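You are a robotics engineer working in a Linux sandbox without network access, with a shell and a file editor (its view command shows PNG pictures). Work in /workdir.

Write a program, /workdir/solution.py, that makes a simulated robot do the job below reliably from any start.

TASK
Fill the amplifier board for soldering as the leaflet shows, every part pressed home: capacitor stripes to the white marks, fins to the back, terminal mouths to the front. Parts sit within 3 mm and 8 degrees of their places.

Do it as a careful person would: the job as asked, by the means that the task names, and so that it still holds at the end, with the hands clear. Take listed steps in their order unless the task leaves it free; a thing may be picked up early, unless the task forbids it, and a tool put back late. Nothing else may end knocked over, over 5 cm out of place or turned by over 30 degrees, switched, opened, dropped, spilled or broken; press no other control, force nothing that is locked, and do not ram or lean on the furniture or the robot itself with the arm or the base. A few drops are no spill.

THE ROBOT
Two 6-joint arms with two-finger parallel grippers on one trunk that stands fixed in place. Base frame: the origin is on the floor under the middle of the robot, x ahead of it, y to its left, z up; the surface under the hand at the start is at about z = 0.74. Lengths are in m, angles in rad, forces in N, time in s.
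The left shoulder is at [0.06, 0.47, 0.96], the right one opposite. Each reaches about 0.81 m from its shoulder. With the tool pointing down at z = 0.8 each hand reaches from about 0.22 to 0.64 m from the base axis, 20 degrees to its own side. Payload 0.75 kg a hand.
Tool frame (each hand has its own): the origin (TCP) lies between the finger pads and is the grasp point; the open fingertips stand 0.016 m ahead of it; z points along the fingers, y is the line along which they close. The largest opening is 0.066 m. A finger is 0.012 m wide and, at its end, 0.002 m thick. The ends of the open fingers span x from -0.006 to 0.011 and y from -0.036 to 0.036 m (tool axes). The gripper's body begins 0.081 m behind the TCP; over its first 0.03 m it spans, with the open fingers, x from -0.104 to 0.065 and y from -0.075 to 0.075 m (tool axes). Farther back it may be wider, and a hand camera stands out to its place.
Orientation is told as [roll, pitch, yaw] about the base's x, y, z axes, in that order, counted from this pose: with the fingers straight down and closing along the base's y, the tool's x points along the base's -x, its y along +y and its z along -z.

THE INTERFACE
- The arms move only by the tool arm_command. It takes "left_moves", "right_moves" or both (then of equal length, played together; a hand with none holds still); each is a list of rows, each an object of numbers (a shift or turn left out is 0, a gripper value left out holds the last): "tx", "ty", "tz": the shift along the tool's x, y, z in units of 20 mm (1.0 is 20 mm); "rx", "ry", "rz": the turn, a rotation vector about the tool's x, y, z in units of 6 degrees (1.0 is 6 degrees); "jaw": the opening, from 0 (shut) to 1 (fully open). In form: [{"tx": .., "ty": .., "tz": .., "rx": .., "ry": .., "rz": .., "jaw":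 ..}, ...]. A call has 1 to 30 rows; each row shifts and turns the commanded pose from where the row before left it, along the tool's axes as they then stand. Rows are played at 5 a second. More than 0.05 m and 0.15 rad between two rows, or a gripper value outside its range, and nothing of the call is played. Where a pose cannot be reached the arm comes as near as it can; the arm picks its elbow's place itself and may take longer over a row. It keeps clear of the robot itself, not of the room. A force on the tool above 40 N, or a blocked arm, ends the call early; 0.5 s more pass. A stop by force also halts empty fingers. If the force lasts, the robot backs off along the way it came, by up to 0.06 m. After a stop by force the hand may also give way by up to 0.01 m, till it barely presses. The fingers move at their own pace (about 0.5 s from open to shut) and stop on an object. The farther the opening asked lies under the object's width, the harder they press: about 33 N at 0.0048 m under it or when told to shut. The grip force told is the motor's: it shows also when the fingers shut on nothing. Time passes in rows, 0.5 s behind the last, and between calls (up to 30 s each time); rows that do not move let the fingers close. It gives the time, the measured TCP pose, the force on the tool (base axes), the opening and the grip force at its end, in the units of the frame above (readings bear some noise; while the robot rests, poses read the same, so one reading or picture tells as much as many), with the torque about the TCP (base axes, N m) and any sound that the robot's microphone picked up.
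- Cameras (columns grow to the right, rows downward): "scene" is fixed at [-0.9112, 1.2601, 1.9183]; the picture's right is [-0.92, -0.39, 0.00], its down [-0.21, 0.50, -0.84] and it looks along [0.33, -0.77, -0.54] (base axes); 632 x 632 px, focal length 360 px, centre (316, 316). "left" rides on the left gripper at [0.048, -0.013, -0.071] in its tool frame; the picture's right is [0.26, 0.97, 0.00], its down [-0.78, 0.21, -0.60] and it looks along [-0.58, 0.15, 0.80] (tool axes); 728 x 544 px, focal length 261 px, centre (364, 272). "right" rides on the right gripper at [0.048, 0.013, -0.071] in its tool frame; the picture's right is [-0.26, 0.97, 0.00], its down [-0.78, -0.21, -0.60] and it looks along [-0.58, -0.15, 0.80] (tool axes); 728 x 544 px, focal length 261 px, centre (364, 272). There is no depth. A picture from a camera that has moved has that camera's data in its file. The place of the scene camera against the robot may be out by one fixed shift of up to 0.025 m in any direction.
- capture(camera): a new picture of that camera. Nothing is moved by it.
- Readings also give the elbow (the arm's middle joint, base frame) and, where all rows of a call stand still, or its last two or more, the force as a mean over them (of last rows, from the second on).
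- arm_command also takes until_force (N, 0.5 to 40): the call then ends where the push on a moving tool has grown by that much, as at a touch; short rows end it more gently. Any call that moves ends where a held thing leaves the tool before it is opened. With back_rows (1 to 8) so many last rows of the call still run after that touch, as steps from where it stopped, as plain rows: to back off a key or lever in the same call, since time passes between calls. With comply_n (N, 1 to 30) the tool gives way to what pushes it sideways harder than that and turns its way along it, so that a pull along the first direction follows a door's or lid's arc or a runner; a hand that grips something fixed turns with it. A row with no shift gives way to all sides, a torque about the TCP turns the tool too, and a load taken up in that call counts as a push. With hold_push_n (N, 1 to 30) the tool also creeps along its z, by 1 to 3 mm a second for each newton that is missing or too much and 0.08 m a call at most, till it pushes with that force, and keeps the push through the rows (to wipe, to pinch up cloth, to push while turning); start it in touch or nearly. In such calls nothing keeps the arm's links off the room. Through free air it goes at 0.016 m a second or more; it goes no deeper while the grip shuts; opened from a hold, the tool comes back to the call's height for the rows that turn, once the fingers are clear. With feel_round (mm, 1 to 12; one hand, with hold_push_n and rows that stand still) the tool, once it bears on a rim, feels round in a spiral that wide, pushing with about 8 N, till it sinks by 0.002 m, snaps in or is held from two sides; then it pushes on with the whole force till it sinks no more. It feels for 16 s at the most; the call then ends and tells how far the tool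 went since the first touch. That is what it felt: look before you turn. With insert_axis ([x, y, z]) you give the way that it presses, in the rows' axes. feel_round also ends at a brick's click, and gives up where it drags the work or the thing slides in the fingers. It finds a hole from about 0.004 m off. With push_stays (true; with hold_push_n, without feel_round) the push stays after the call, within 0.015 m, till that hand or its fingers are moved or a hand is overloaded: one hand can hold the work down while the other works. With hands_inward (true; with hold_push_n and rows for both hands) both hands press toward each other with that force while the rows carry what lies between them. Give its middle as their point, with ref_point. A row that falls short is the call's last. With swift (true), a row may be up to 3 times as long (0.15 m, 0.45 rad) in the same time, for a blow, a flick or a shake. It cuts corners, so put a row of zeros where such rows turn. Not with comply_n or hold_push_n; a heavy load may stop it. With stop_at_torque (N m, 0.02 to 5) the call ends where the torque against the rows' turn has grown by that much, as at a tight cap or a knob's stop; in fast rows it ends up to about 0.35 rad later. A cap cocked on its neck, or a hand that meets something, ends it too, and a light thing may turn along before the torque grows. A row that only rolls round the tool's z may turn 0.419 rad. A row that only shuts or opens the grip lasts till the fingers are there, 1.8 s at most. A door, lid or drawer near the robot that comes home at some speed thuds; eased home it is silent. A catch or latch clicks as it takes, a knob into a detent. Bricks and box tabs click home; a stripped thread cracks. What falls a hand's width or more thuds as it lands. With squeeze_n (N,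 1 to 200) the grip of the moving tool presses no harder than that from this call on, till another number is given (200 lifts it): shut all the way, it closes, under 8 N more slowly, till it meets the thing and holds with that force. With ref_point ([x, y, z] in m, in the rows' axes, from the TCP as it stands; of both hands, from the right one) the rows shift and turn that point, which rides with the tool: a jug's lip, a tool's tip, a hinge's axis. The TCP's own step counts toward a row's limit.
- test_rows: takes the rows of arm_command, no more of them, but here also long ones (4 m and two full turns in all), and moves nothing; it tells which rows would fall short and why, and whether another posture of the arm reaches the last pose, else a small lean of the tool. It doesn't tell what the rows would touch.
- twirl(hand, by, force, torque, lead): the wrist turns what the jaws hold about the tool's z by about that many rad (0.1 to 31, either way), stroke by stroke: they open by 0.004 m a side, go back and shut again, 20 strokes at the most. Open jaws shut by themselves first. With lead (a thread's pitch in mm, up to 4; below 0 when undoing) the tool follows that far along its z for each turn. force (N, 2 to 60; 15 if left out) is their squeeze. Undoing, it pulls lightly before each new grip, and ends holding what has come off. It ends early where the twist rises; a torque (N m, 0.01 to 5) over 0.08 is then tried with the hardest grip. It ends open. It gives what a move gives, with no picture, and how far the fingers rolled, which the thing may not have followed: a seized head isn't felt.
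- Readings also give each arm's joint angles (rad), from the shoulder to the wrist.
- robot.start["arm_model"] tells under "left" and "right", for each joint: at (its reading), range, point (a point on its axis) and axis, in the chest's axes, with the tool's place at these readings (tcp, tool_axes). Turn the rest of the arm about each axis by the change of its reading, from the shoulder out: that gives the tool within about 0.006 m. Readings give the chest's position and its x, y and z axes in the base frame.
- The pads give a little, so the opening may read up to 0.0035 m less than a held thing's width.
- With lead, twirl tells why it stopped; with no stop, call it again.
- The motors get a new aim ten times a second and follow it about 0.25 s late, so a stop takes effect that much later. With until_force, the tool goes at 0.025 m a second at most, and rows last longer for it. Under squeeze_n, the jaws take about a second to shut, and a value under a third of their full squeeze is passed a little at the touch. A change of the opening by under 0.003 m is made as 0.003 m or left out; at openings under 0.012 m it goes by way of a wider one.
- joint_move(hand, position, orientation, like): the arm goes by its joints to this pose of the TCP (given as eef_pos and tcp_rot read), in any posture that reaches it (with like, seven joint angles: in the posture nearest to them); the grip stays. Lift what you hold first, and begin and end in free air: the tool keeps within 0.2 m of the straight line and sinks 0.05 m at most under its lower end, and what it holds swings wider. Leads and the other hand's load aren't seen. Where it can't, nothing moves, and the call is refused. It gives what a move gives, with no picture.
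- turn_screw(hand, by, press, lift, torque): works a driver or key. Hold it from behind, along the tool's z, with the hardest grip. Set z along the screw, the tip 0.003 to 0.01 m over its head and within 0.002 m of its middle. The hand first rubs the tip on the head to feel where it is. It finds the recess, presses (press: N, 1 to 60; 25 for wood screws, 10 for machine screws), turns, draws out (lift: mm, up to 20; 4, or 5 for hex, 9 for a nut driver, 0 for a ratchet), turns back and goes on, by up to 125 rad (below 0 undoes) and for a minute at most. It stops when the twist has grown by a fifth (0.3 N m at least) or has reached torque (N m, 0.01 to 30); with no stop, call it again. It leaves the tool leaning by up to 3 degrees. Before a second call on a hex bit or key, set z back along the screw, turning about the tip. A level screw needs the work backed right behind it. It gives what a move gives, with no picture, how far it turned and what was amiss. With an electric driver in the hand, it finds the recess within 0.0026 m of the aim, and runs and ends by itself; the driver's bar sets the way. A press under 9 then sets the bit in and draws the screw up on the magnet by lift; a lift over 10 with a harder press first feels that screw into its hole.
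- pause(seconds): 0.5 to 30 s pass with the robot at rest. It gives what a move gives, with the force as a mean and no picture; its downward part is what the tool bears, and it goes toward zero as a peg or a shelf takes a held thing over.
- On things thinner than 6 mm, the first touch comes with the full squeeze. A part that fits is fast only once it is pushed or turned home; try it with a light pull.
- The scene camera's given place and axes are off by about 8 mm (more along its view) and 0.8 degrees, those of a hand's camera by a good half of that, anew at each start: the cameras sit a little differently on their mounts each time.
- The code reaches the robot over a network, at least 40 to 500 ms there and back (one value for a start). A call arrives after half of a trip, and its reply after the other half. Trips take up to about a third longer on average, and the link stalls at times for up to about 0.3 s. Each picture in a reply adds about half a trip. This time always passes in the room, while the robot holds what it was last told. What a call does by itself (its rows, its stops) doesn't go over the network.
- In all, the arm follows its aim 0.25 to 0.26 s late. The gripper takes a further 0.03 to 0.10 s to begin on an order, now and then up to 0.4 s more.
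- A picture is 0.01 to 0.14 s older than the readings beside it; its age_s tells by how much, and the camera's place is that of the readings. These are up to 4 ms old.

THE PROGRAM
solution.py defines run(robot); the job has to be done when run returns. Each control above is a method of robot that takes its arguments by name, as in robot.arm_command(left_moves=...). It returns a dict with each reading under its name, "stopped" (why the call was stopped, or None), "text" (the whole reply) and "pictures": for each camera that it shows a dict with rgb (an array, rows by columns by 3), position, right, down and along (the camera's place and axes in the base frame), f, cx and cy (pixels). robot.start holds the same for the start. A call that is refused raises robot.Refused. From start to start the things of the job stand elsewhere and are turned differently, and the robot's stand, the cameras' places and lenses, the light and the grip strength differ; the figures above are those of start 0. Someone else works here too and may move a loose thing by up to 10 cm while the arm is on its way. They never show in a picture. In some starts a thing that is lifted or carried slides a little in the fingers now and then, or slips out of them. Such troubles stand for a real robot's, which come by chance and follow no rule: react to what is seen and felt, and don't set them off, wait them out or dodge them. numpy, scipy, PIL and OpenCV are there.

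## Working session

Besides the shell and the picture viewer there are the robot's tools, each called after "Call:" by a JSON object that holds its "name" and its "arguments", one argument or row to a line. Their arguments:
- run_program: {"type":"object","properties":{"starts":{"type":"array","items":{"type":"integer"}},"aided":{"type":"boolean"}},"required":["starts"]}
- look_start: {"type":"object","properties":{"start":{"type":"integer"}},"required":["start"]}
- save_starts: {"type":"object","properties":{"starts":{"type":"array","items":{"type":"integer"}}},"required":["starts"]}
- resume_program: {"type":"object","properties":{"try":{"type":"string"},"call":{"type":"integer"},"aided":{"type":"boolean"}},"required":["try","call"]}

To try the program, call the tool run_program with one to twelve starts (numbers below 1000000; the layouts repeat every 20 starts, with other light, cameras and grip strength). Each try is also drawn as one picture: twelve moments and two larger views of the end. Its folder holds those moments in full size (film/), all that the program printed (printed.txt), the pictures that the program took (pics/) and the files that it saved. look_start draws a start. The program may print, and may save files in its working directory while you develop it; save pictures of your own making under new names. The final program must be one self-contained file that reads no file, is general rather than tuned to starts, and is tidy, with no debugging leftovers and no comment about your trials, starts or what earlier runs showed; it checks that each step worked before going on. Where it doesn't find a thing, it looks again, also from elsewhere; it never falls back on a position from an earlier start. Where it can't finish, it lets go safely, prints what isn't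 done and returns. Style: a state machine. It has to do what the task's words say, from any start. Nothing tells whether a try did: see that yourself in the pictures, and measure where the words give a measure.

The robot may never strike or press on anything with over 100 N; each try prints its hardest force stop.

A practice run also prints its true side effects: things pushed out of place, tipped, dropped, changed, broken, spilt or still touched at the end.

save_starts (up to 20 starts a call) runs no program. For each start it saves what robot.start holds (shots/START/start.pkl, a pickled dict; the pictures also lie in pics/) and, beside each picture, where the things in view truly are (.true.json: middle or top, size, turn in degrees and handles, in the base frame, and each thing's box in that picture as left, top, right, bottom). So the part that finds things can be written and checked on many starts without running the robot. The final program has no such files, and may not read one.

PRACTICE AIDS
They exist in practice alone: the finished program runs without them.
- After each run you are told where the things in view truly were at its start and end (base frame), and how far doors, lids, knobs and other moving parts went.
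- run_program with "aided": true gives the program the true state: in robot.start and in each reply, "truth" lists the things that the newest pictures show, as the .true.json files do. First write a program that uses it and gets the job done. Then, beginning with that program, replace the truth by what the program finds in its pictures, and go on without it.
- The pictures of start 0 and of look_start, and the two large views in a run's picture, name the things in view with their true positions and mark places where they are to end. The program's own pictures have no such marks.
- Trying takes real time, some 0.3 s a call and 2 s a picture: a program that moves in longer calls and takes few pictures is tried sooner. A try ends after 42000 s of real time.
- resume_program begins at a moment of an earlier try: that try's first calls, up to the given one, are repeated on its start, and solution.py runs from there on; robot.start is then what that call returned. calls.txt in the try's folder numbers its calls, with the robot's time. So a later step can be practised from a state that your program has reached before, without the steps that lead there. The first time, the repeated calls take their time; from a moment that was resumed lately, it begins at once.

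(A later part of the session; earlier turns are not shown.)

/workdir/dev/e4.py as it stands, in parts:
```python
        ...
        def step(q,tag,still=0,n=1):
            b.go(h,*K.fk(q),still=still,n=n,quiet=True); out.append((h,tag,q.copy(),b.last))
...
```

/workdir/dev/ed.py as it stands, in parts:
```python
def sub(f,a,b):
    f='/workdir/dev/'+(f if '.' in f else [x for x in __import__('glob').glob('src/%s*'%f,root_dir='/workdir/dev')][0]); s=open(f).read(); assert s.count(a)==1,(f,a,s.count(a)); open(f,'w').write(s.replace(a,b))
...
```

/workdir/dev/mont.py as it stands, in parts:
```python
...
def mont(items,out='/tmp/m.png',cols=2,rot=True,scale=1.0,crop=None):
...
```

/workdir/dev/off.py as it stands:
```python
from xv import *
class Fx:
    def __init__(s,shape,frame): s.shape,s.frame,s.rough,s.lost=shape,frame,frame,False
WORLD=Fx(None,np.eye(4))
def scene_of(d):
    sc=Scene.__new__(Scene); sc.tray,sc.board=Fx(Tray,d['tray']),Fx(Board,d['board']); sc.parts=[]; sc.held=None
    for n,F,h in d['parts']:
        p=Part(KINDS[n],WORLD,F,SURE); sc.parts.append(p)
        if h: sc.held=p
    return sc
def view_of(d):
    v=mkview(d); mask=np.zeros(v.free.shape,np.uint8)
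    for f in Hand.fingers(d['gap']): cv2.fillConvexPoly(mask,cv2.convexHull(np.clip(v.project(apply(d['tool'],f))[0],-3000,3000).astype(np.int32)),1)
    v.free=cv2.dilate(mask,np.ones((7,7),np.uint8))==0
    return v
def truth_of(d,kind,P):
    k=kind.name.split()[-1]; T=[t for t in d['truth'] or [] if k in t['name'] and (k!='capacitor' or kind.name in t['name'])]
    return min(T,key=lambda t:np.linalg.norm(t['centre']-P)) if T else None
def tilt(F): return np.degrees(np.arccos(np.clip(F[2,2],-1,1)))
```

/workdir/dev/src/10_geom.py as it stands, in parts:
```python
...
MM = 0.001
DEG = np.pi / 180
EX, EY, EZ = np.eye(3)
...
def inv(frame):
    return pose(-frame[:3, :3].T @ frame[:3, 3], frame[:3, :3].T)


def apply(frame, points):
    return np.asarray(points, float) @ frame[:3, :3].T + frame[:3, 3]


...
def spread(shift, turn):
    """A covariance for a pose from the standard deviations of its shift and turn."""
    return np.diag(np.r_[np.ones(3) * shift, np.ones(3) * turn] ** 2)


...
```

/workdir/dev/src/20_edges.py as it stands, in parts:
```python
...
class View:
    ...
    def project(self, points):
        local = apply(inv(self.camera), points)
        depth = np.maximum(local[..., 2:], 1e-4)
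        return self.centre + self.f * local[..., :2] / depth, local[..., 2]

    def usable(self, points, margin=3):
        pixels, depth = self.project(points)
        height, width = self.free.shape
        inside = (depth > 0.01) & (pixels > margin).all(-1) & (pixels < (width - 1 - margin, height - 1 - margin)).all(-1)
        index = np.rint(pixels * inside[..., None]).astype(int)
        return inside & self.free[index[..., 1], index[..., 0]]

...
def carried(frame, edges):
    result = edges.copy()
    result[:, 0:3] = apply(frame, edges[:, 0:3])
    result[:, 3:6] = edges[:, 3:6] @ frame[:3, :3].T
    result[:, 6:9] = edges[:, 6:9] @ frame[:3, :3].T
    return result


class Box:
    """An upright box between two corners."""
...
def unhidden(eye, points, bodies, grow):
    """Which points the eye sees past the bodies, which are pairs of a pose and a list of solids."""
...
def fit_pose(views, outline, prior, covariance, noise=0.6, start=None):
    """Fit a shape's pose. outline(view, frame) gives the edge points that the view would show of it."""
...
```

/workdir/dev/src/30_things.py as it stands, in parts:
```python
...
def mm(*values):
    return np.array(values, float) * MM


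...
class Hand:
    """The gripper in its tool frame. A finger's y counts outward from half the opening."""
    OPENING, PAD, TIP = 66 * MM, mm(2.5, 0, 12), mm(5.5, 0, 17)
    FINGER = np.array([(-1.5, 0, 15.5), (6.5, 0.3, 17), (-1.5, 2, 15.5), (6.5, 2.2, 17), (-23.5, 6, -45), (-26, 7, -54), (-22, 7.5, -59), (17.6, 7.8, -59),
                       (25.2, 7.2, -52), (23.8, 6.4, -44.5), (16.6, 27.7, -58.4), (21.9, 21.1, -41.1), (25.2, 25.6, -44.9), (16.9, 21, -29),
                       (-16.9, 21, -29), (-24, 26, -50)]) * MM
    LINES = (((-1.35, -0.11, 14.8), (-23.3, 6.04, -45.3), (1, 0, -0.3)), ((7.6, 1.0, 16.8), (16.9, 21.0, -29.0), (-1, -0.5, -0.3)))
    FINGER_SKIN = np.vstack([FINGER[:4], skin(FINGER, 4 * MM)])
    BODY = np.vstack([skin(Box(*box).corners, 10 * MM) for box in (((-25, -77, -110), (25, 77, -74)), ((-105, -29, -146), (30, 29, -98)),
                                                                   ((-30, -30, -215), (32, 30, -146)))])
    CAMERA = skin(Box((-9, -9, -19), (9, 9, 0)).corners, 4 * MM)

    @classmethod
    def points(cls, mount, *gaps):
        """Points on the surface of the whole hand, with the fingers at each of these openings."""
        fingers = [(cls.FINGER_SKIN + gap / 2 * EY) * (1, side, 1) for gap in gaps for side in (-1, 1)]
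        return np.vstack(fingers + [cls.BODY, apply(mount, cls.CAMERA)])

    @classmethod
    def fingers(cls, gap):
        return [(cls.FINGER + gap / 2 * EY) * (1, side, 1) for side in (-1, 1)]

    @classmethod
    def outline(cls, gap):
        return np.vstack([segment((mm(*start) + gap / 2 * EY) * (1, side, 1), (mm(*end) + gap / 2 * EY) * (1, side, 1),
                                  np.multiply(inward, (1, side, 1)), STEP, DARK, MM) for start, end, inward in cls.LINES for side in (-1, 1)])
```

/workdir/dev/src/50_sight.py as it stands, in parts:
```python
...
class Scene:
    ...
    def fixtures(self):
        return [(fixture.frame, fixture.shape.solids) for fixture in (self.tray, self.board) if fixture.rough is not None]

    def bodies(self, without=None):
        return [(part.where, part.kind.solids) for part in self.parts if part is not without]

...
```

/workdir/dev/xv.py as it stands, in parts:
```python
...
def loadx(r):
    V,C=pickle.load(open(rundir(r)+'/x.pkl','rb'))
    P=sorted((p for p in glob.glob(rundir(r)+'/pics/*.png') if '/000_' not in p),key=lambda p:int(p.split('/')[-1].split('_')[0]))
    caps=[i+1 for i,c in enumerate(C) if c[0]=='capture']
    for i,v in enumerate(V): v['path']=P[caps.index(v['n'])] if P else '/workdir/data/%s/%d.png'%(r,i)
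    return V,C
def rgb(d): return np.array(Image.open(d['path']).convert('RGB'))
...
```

```bash
cd /workdir/dev && cat src/40_arm.py
```

```text
# ---------------------------------------------------------------- arms

JOINTS = [0, 1, 3, 4, 5, 6]     # the readings hold one joint that the arm hasn't
DOWN = np.diag([-1.0, 1.0, -1.0])


def cross_matrix(vector):
    return np.array([[0, -vector[2], vector[1]], [vector[2], 0, -vector[0]], [-vector[1], vector[0], 0]])


def lever(offset):
    """Turns the step of a frame into the step of a frame that is fixed to it at this offset."""
    result = np.eye(6)
    result[:3, 3:] = -cross_matrix(offset)
    return result


def both(axes):
    return np.kron(np.eye(2), axes)


class Chain:
    """An arm's joints as its model tells them."""

    def __init__(self, model, chest):
        self.zero, self.range = np.array(model["at"])[JOINTS], np.array(model["range"])[JOINTS]
        self.points, self.axes = np.array(model["point"])[JOINTS] + chest, unit(np.array(model["axis"])[JOINTS])
        self.tool = pose(model["tcp"] + chest, Rotation.from_matrix(np.array(model["tool_axes"]).T).as_matrix())

    def forward(self, joints):
        """The tool's pose and its Jacobian."""
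        turn, shift, axes, points = np.eye(3), np.zeros(3), np.empty((6, 3)), np.empty((6, 3))
        for i in range(6):
            axes[i], points[i] = turn @ self.axes[i], turn @ self.points[i] + shift
            turn = turn @ rot(self.axes[i] * (joints[i] - self.zero[i]))
            shift = points[i] - turn @ self.points[i]
        tool = pose(shift, turn) @ self.tool
        return tool, np.vstack([np.cross(axes, tool[:3, 3] - points).T, axes.T])

    def posture(self, tool):
        """The joints for a pose, with the elbow up and the wrist bent down; None where it is out of reach."""
        shoulder, elbow, wrist = self.points[[1, 2, 4]]
        upper, fore, hand = (np.linalg.norm(link) for link in (elbow - shoulder, wrist - elbow, self.tool[:3, 3] - wrist))
        reach = apply(tool, -hand * EZ) - shoulder
        cosine = (reach @ reach - upper ** 2 - fore ** 2) / (2 * upper * fore)
        if abs(cosine) > 0.999:
            return None
        ahead, bend = np.cross(self.axes[1], EZ), np.arccos(cosine)
        first, second = (np.arctan2(link @ ahead, link[2]) for link in (elbow - shoulder, wrist - elbow))
        slope = np.arctan2(np.hypot(*reach[:2]), reach[2]) - np.arctan2(fore * np.sin(bend), upper + fore * cosine)
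        mirror = np.sign(self.axes[0, 2])
        arm = self.zero[:3] + (mirror * np.arctan2(np.cross(ahead, reach)[2], ahead @ reach), slope - first, bend - second + first)
        rest = self.forward(np.r_[arm, 0, 0, 0])[0][:3, :3].T @ tool[:3, :3]
        return np.r_[arm, Rotation.from_matrix(rest).as_euler("ZYZ") * (mirror, 1, mirror)]

    def inverse(self, tool, joints):
        """The joints for a pose, found from joints nearby; None where it is out of reach."""
        joints = np.array(joints, float)
        for _ in range(40):
            reached, jacobian = self.forward(joints)
            error = difference(tool, reached)
            if np.abs(error).max() < 1e-6:
                return joints
            step = np.linalg.solve(jacobian.T @ jacobian + 1e-7 * np.eye(6), jacobian.T @ error)
            joints += step * min(1, 0.3 / np.abs(step).max())
        return None


class Sighting:
    """What a picture told of a thing's pose in the camera's frame, as a step about the eye.

    predict() gives that pose as the calibration has it, and how the calibration's state moves it.
    """

    def __init__(self, predict, noise, frame, information, pull=0.0):
        self.predict, self.noise, self.frame, self.information, self.pull = predict, noise, frame, information, pull

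    def linearised(self):
        predicted, slope = self.predict()
        return slope, self.pull + self.information @ difference(self.frame @ inv(predicted), np.eye(4))


class Calibration:
    """A Kalman filter for what the readings don't tell.

    For each arm: the joints' offsets, their sag, the step of its base and that of its camera; then the steps of the tray and the board.
    """
    OFFSET, SAG, BASE, MOUNT, SIZE = slice(0, 6), slice(6, 9), slice(9, 15), slice(15, 21), 21
    TRAY, BOARD = slice(42, 48), slice(48, 54)

    def __init__(self):
        arm = np.r_[[0.035] * 6, [0.012] * 3, [6 * MM] * 3, [0.01] * 3, [6 * MM] * 3, [0.55 * DEG] * 3]
        fixture = np.r_[40 * MM, 40 * MM, 0.3 * MM, 0.002, 0.002, 6 * DEG]
        self.prior = np.diag(np.r_[arm, arm, fixture, fixture] ** 2)
        heights = [self.TRAY.start + 2, self.BOARD.start + 2]
        self.prior[np.ix_(heights, heights)] += (8 * MM) ** 2
        self.state, self.covariance = np.zeros(54), self.prior.copy()
        self.first_sightings = []       # kept and solved anew as a whole, until the calibration is settled

    def expected(self, slope, noise):
        return slope @ self.covariance @ slope.T + noise

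    def doubt(self, first, deviations):
        index = first + np.arange(len(deviations))
        self.covariance[index, index] += np.square(deviations)

    def update(self, slope, noise, information, pull):
        gain = self.covariance @ slope.T @ np.linalg.inv(np.eye(6) + information @ self.expected(slope, noise))
        self.state = self.state + gain @ pull
        covariance = self.covariance - gain @ information @ slope @ self.covariance
        self.covariance = (covariance + covariance.T) / 2

    def learn(self, sighting):
        if self.first_sightings is None:
            slope, pull = sighting.linearised()
            self.update(slope, sighting.noise, sighting.information, pull)
        else:
            self.first_sightings.append(sighting)
            self.solve()

    def solve(self):
        for _ in range(3):
            point, terms = self.state, [(sighting, *sighting.linearised()) for sighting in self.first_sightings]
            self.state, self.covariance = np.zeros(len(point)), self.prior
            for sighting, slope, pull in terms:
                self.update(slope, 4 * sighting.noise, sighting.information, pull + sighting.information @ slope @ (point - self.state))

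    def settle(self):
        """From now on follow the sightings one by one, measuring from the tray where it is."""
        self.first_sightings = None
        self.update(np.eye(len(self.state))[self.TRAY], spread(0.1 * MM, 2e-4), 1e12 * np.eye(6), np.zeros(6))


class Arm:
    """One arm: its readings, where its tool truly is, and moves that allow for the play in its joints."""
    PLAY = np.array([5.5, 15.0, 4.0, 3.0, 2.5, 4.0]) * 1e-3       # half the dead band of each joint
    DROOP = np.array([0.0, -14.0, 8.0, 0.0, -6.0, 0.0]) * 1e-3    # aim minus reading in the middle of that band
    STIFFNESS = np.array([78.0, 230.0, 200.0, 52.0, 80.0, 10.0])     # N m per rad

    def __init__(self, robot, name, calibration):
        self.robot, self.name, self.calibration = robot, name, calibration
        self.side = 1 if name == "left" else -1
        self.first = 0 if name == "left" else Calibration.SIZE
        start = robot.start
        self.chain = Chain(start["arm_model"][name], np.array(start["chest position"]))
        self.shoulder = self.chain.points[1]
        self.sounds = ""
        self.read(start)
        self.told_mount = inv(self.told) @ camera_pose(start["pictures"][name])
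        self.aim, self.last_look = self.joints.copy(), self.joints.copy()
        self.lead = np.array([self.DROOP - self.PLAY, self.DROOP + self.PLAY])     # aim minus reading on the way down and up

    def read(self, reply):
        self.joints = np.array(reply[self.name + "_joint angles"])[JOINTS]
        self.refine(pose(reply[self.name + "_eef_pos"], Rotation.from_euler("xyz", reply[self.name + "_tcp_rot"]).as_matrix() @ DOWN))
        self.gap = reply[self.name + "_finger_gap"]
        self.force = np.array(reply.get(self.name + "_mean force", reply[self.name + "_ft_force"]))
        self.listen(reply)

    def listen(self, reply):
        self.sounds += str(reply.get("heard", ""))

    def snapped(self):
        return "snap" in self.sounds

    def touches(self):
        return self.force[2] > 8

    def refine(self, told):
        """Take the joints from a told pose of the tool, which is given more finely than they are."""
        exact = self.chain.inverse(told, self.joints)
        if exact is not None and np.abs(exact - self.joints).max() < 0.04:
            self.joints = exact
        self.told = told

    # where things truly are

    def part(self, piece):
        return self.calibration.state[self.first:self.first + Calibration.SIZE][piece]

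    def base(self):
        return nudged(pose(self.shoulder), self.part(Calibration.BASE)) @ pose(-self.shoulder)

    def sag(self, joints):
        """How each joint's sag moves it; it grows with the reach beyond that joint."""
        result = np.zeros((6, 3))
        result[[1, 2, 4], [0, 1, 2]] = self.chain.forward(joints)[1][2, [1, 2, 4]] / 0.5 + (1.0, 0.7, 0.1)
        return result

    def bend(self, joints):
        return self.part(Calibration.OFFSET) + self.sag(joints) @ self.part(Calibration.SAG)

    def tool_at(self, joints):
        return self.base() @ self.chain.forward(joints + self.bend(joints))[0]

    def joints_for(self, tool, near):
        true = self.chain.inverse(inv(self.base()) @ tool, near + self.bend(near))
        return None if true is None else true - self.bend(true)

    def posture(self, tool, spare=None):
        """The joints for a true pose. With a spare for the shoulder, only such as leave room for corrections."""
        true = self.chain.posture(inv(self.base()) @ tool)
        if true is None:
            return None
        joints = true - self.bend(true)
        return joints if self.allows(joints, spare) and (spare is None or true[2] > 0.6) else None

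    def allows(self, joints, spare=None):
        """Whether the joints keep off their ends, and the elbow and the wrist are bent."""
        room = ((0, 0, 0.4, 0.05, 2.03, 0.05), (0, 0, 0, -0.05, 0, -0.05))
        if spare is not None:
            room = ((0.1, 0.1, 0.5, 0.15, 2.1, 0.15), (-0.1, -spare, -0.3, -0.15, -0.1, -0.15))
        low, high = self.chain.range.T + room
        return (joints > low).all() and (joints < high).all()

    @property
    def tool(self):
        return self.tool_at(self.joints)

    frame = tool

    @property
    def mount(self):
        return nudged(self.told_mount, self.part(Calibration.MOUNT))

    def camera_at(self, joints):
        """The camera's pose, and how the calibration's state moves it."""
        tool, jacobian = self.chain.forward(joints + self.bend(joints))
        base, mount = self.base(), self.mount
        camera = base @ tool @ mount
        turning = both(base[:3, :3]) @ lever(tool[:3, :3] @ mount[:3, 3]) @ jacobian
        slope = np.zeros((6, len(self.calibration.state)))
        slope[:, self.first:self.first + Calibration.SIZE] = np.c_[
            turning, turning @ self.sag(joints), lever(camera[:3, 3] - apply(base, self.shoulder)), both((base @ tool)[:3, :3])]
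        return camera, slope

    def seen_from_camera(self):
        """The tool's pose in the camera's frame, and how the calibration's state moves it."""
        slope = np.zeros((6, len(self.calibration.state)))
        slope[:, self.first:self.first + Calibration.SIZE][:, Calibration.MOUNT] = -both(self.mount[:3, :3].T)
        return inv(self.mount), slope

    # moving

    def play(self, aims, opening=None, still=0):
        """Send the joints' aims as rows. Returns whether they were played to the end."""
        last, rows = self.chain.forward(self.aim)[0], []
        for aim in aims:
            new = self.chain.forward(aim)[0]
            step = difference(new, last)
            count = int(np.ceil(max(np.linalg.norm(step[:3]) / 0.049, np.linalg.norm(step[3:]) / 0.147, 1e-9)))
            for _ in range(count):
                local = both(last[:3, :3].T) @ step / count
                rows.append(dict(zip(("tx", "ty", "tz", "rx", "ry", "rz"), map(float, np.r_[local[:3] / 0.02, local[3:] / (6 * DEG)]))))
                last = nudged(last, step / count)
            self.aim = aim
        rows += [{"tx": 0.0} for _ in range(still)]
        if opening is not None:
            rows[0]["jaw"] = float(np.clip(opening / Hand.OPENING, 0, 1))
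        for first in range(0, len(rows), 30):
            reply = self.robot.arm_command(**{self.name + "_moves": rows[first:first + 30]})
            self.read(reply)
            if reply["stopped"] or "out of reach" in reply["text"]:
                self.aim = self.joints.copy()
                return False
        return True

    def follow(self, path, opening=None, still=0, learn=True):
        """Go through a list of joint readings, each joint's aim leading by its play."""
        lead, anchor, way, aims = np.clip(self.aim - self.joints, *self.lead), self.joints, np.zeros(6), []
        for joints in path:
            moved = np.abs(joints - anchor) > 0.0006
            way = np.where(moved, np.sign(joints - anchor), way)
            anchor = np.where(moved, joints, anchor)
            lead = np.where(way > 0, self.lead[1], np.where(way < 0, self.lead[0], lead))
            aims.append(joints + lead)
        played = self.play(aims, opening, still)
        if learn and played and not self.touches():
            miss = np.clip(path[-1] - self.joints, -0.012, 0.012) * np.abs(way)
            self.lead += miss * np.array([np.where(way < 0, 0.4, 0.15), np.where(way > 0, 0.4, 0.15)])
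            middle, half = self.lead.mean(0), np.clip((self.lead[1] - self.lead[0]) / 2, 0.3 * self.PLAY, 1.7 * self.PLAY)
            self.lead = np.array([middle - half, middle + half])
        return played

    def press(self, shift, force, point, rows=1):
        """Aim at the tool's pose moved by a shift, and beyond it by what the joints give under a force at a point."""
        tool, jacobian = self.chain.forward(self.joints + self.bend(self.joints))
        jacobian = lever(point - self.tool[:3, 3]) @ jacobian
        motion = np.linalg.solve(jacobian.T @ jacobian + np.diag([0, 1, 1, 0, 0, 0]) * 1e-3, jacobian[:3].T @ shift)
        torque = jacobian[:3].T @ force
        way = np.clip((motion + torque / self.STIFFNESS) / (2 * self.PLAY), -1, 1)
        way[1] = np.sign(torque[1])
        aim = self.joints + motion + self.lead.mean(0) + way * (self.lead[1] - self.lead[0]) / 2 + torque / self.STIFFNESS
        aim = np.clip(aim, self.chain.range[:, 0] + 0.01, self.chain.range[:, 1] - 0.01)
        return self.play([self.aim + (aim - self.aim) * (i + 1) / rows for i in range(rows)])

    def line(self, goal, stride=0.02):
        """The joints along the straight line to a pose of the tool; None where it leaves the arm's reach."""
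        start, joints, path = self.tool, self.joints, []
        step = difference(goal, start)
        count = int(np.ceil(max(np.linalg.norm(step[:3]) / stride, np.linalg.norm(step[3:]) / 0.1, 1e-9)))
        for i in range(1, count + 1):
            joints = self.joints_for(nudged(start, step * i / count), joints)
            if joints is None:
                return None
            path.append(joints)
        return path if self.allows(joints) else None

    def creep(self, goal, point):
        """The joints that bring a point of the tool to its place in a pose nearby.

        Where the shoulder would have to rise only a little it stays: its wide play would make the tool jump.
        """
        tool, weights = self.tool, np.array([1, 1, 0.3, 0.15, 0.15, 0.15])
        jacobian = weights[:, None] * (lever(tool[:3, :3] @ point) @ self.chain.forward(self.joints + self.bend(self.joints))[1])
        error = weights * difference(goal @ pose(point), tool @ pose(point))
        motion = np.linalg.lstsq(jacobian, error, rcond=1e-3)[0]
        if -0.008 < motion[1] < 0:
            motion = np.linalg.lstsq(jacobian * (1, 0, 1, 1, 1, 1), error, rcond=1e-3)[0]
        return self.joints + motion

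    def sweep(self, start, goal):
        """The joints along the straight line in their own space."""
        step = difference(self.tool_at(goal), self.tool_at(start))
        count = int(np.ceil(max(np.linalg.norm(step[:3]) / 0.035, np.abs(goal - start).max() / 0.12, np.linalg.norm(step[3:]) / 0.12, 1e-9)))
        return [start + (goal - start) * i / count for i in range(1, count + 1)]


def camera_pose(picture):
    return pose(picture["position"], Rotation.from_matrix(np.array([picture["right"], picture["down"], picture["along"]]).T).as_matrix())
```

```bash
cd /workdir/dev && cat > nf2.py <<'E'
from off import *
def fx(sc,d,v,fixture,cov):
    frame,eye=fixture.frame,d['camera'][:3,3]
    edges=fixture.shape.outline(apply(inv(frame),eye))
    edges=edges[np.linalg.norm(apply(frame,edges[:,0:3])-eye,axis=1)<0.45]
    pts=apply(frame,edges[:,0:3])
    edges=edges[unhidden(eye,pts,sc.fixtures(),-0.2*MM)&unhidden(eye,pts,sc.bodies(),0.7*MM)]
    pred=inv(d['camera'])@frame
    def outline(view,step):
        rows=carried(step@pred,edges); return rows[view.usable(rows[:,0:3])]
    v.camera=np.eye(4); f=fit_pose([v],outline,np.eye(4),cov); v.camera=d['camera']; return f
if __name__=='__main__':
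  for r in sys.argv[1:]:
    V,_=loadx(r); out=[]
    for i,d in enumerate(V):
        try: v=view_of(d)
        except FileNotFoundError: continue
        sc=scene_of(d); at=abs(apply(inv(d['tray']),d['tool'][:3,3])[1])>0.16
        f=fx(sc,d,v,sc.tray if at else sc.board,spread(.7*MM,.2*DEG))
        if f.count>=100 and f.agreement<.47: out.append('%s%d%s:%d,%.2f'%(d['tag'][:3],i,'T' if at else 'B',f.count,f.agreement))
    print(r,len(V),len(out),' '.join(out[:30]),flush=True)
E
(./py nf2.py 028_start220 028_start222 028_start221 > /tmp/a.txt &  ./py nf2.py 028_start226 028_start224 028_start223 > /tmp/b.txt; wait); cat /tmp/a.txt /tmp/b.txt
```

```text
028_start220 347 4 SET270T:646,0.44 GRA285B:104,0.45 SEA300B:167,0.33 REL312B:216,0.43
028_start222 532 13 SEA87B:143,0.32 APP90B:425,0.38 GRA91B:469,0.23 SEA122B:346,0.26 SEA170B:148,0.47 SEA171B:232,0.22 APP174B:777,0.26 GRA175B:826,0.25 SET196B:194,0.37 SEA476B:155,0.23 CAR524B:181,0.44 SET525B:103,0.46 REL526B:232,0.35
028_start221 304 1 SEA220B:116,0.42
028_start226 433 8 SEA222B:157,0.33 SEA267B:153,0.41 SEA268B:198,0.32 SEA269B:109,0.32 SEA274B:118,0.37 SEA279B:217,0.45 SET301B:152,0.47 REL337B:197,0.42
028_start224 265 1 SEA220B:137,0.42
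028_start223 404 1 SEA198B:232,0.41
```

```bash
cd /workdir/dev && cat > ov.py <<'E'
from off import *
def ovl(r,i,V):
    d=V[i]; v=view_of(d); im=rgb(d).copy(); sc=scene_of(d); eye=d['camera'][:3,3]
    for fxt,c in ((sc.board,(255,0,0)),(sc.tray,(255,255,0))):
        E=fxt.shape.outline(apply(inv(fxt.frame),eye)); P=apply(fxt.frame,E[::3,:3]); P=P[v.usable(P)&unhidden(eye,P,sc.fixtures(),-.2*MM)]
        for p in v.project(P)[0]: cv2.circle(im,(int(p[0]),int(p[1])),1,c,-1)
    return cv2.resize(im[::-1,::-1].copy(),None,fx=.75,fy=.75,interpolation=cv2.INTER_AREA)
if __name__=='__main__':
    L=eval(sys.argv[1]); C={}
    for r,i in L:
        if r not in C: C[r]=loadx(r)[0]
    mont([('%s %d'%(r[-3:],i),ovl(r,i,C[r])) for r,i in L],cols=3,rot=False)
E
./py ov.py "[('028_start222',i) for i in (90,91,122,174,196,476)]"
```

```text
(no output)
```

View /tmp/m.png

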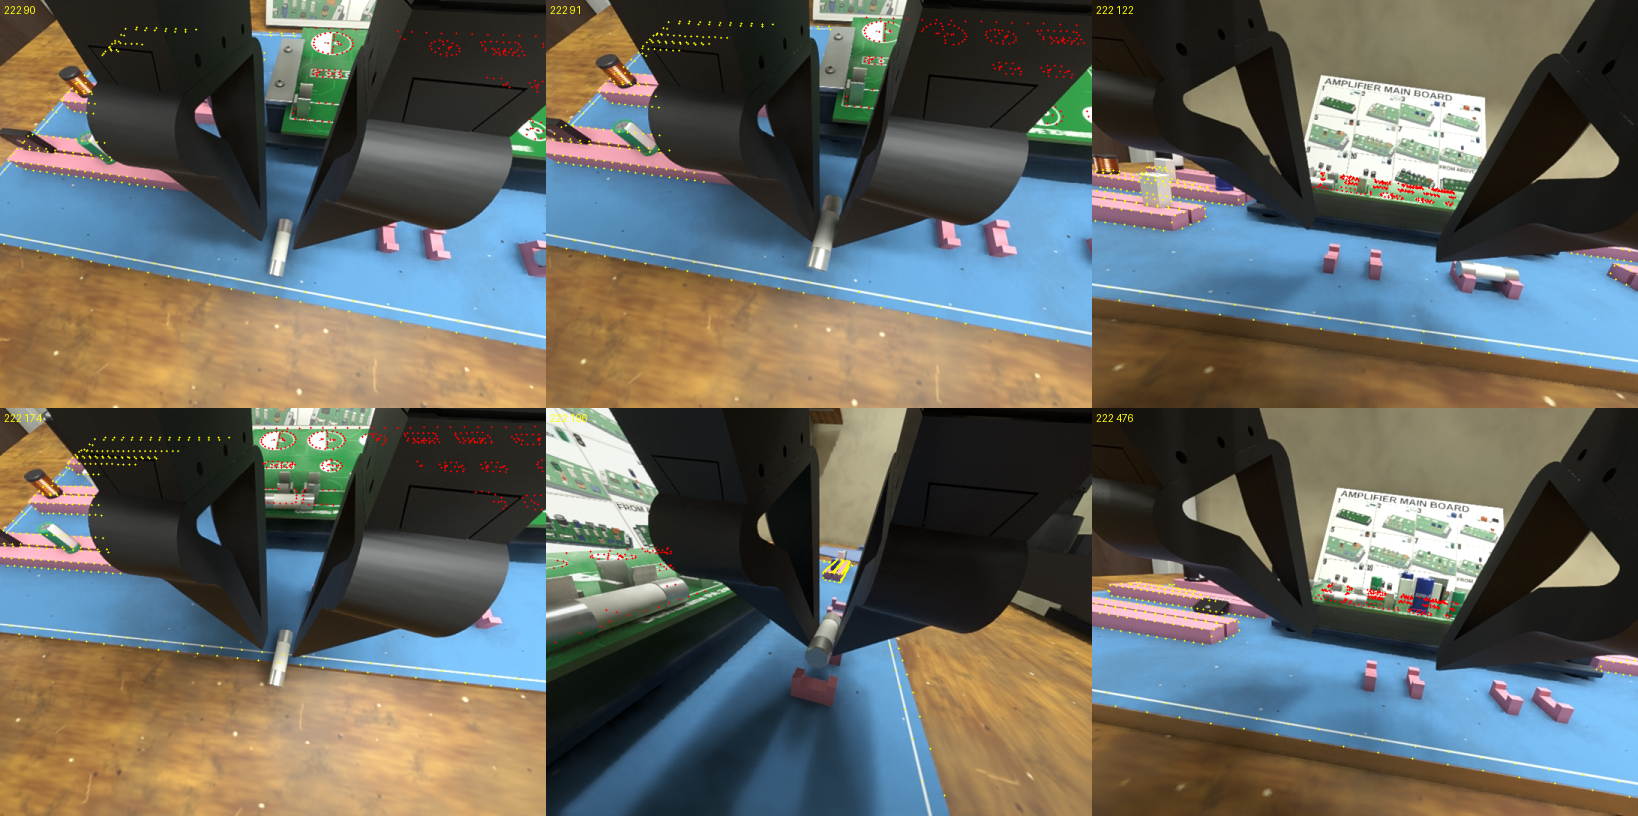

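```bash
cd /workdir/dev && cat > mk2.py <<'E'
from off import *
V=loadx('028_start222')[0]
K=Box(*eval(sys.argv[1])).corners
def one(i):
    d=V[i]; v=view_of(d); im=((rgb(d)/255)**.55*255).astype(np.uint8)
    c,_=cv2.findContours((~v.free).astype(np.uint8),cv2.RETR_LIST,cv2.CHAIN_APPROX_NONE); cv2.drawContours(im,c,-1,(255,0,0),1)
    for s in(-1,1):
        P=(K+d['gap']/2*EY)*(1,s,1); px,dep=v.project(apply(d['tool'],P))
        cv2.polylines(im,[cv2.convexHull(np.clip(px,-3000,3000).astype(np.int32))],True,(0,255,255),1)
        if i==90: print(dep*1e3)
    return cv2.resize(im[::-1,::-1].copy(),None,fx=.75,fy=.75,interpolation=cv2.INTER_AREA)
R=[i for i,d in enumerate(V) if d['hand']=='right']
L=[90,175,122,min(R,key=lambda i:V[i]['gap']),min(R,key=lambda i:abs(V[i]['gap']-.035)),R[-1]]
mont([('%d %s %.0f'%(i,V[i]['hand'],V[i]['gap']*1e3),one(i)) for i in L],cols=3,rot=False)
E
./py mk2.py "((-26,7.5,-110),(16,45,-59))"
```

```text
[ 13.0878  53.6898   8.1261  48.7281 -11.7132  28.8888 -16.6749  23.9271]
[17.163  57.765  22.1247 62.7267 -7.638  32.964  -2.6763 37.9258]
```

View /tmp/m.png

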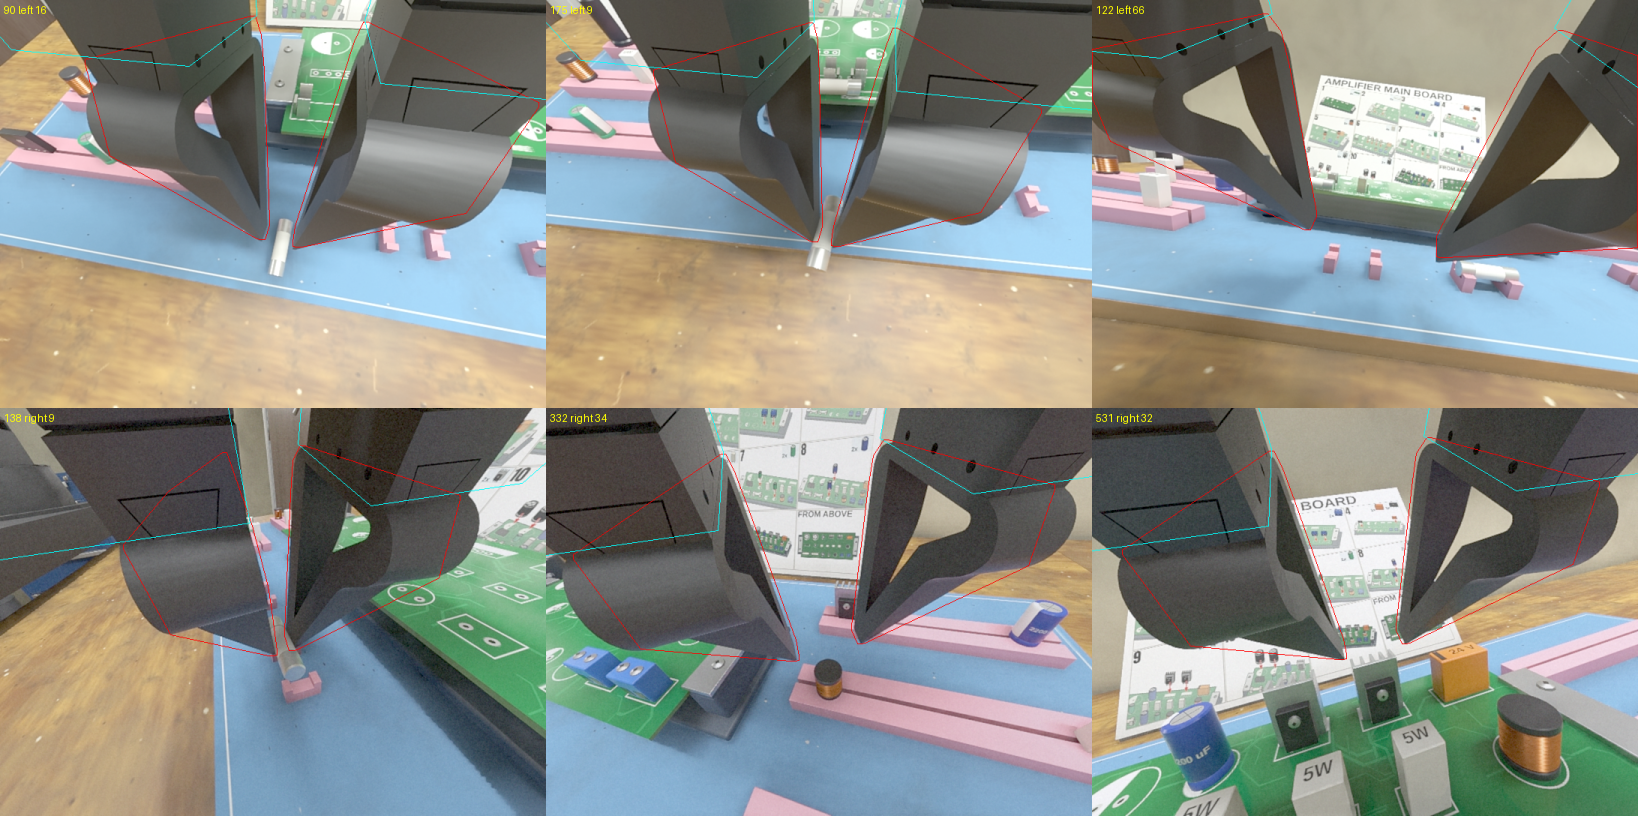

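```bash
cd /workdir/dev && grep -n "Hand.fingers\|\.free" src/*.py | cut -c1-200; cat ed.py; cat mk.sh; cat py; cat > e1.py <<'E'
from ed import *
sub('30','''    LINES = (((-1.35''','''    BULGE, ROOT = mm((25, 28.5, -47), (22, 27.5, -37), (19, 24.5, -31)), Box((-26, 7.5, -90), (17, 28, -55)).corners
    LINES = (((-1.35''')
sub('30','''        return [(cls.FINGER + gap / 2 * EY) * (1, side, 1) for side in (-1, 1)]''','''        """The convex pieces of the hand that its camera sees."""
        return [(piece + gap / 2 * EY) * (1, side, 1) for piece in (np.vstack([cls.FINGER, cls.BULGE]), cls.ROOT) for side in (-1, 1)]''')
E
./py e1.py && ./mk.sh && ./py mk2.py "((-1,7.5,-60),(1,8,-59))" >/dev/null
```

```text
src/20_edges.py:14:        self.free = np.ones(self.rgb.shape[:2], bool)
src/20_edges.py:24:        height, width = self.free.shape
src/20_edges.py:27:        return inside & self.free[index[..., 1], index[..., 0]]
src/50_sight.py:128:        mask = np.zeros(view.free.shape, np.uint8)
src/50_sight.py:129:        for finger in Hand.fingers(arm.gap):
src/50_sight.py:132:        view.free = cv2.dilate(mask, np.ones((7, 7), np.uint8)) == 0
src/55_fallen.py:18:    surfaces, printed = np.full(view.free.shape, UNKNOWN, np.uint8), np.zeros(view.free.shape, np.uint8)
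src/55_fallen.py:30:    surfaces[~view.free | (cv2.morphologyEx(surfaces, cv2.MORPH_GRADIENT, near) > 0)] = UNKNOWN
src/55_fallen.py:36:    (surfaces, printed), result = backdrop(scene, view), np.zeros(view.free.shape, np.float32)
src/60_grips.py:194:        return self.free(seats + [pose(mm(Tray.LEDGE, y, 0)) for y in (0, -40, 40) if kind is TRANSISTOR])
src/60_grips.py:204:        return self.free([pose(spot, rot(heading * DEG * EZ)) @ lying for spot in spots for heading in headings])
src/60_grips.py:220:        for stop in self.free_seats() if takes else ():
src/60_grips.py:235:        for seats in (self.free_seats(), self.free_beds(grip)):
src/60_grips.py:261:        for seat in self.free_seats():
src/60_grips.py:270:            for bed in self.free_beds(grip):
def sub(f,a,b):
    f='/workdir/dev/'+(f if '.' in f else [x for x in __import__('glob').glob('src/%s*'%f,root_dir='/workdir/dev')][0]); s=open(f).read(); assert s.count(a)==1,(f,a,s.count(a)); open(f,'w').write(s.replace(a,b))
def between(f,a,b,new):
    f='/workdir/dev/'+(f if '.' in f else [x for x in __import__('glob').glob('src/%s*'%f,root_dir='/workdir/dev')][0]); s=open(f).read(); assert s.count(a)==1,(f,a,s.count(a)); i=s.index(a); j=s.index(b,i) if b else len(s); open(f,'w').write(s[:i]+new+s[j:])
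#!/bin/bash
cd /workdir/dev; cat src/*.py "$@" > ../solution.py; cd ..; python3 -c "import solution"
#!/bin/bash
cd /workdir/dev; PYTHONPATH=/workdir/dev:$PYTHONPATH OMP_NUM_THREADS=1 OPENBLAS_NUM_THREADS=1 exec python3 "$@"
```

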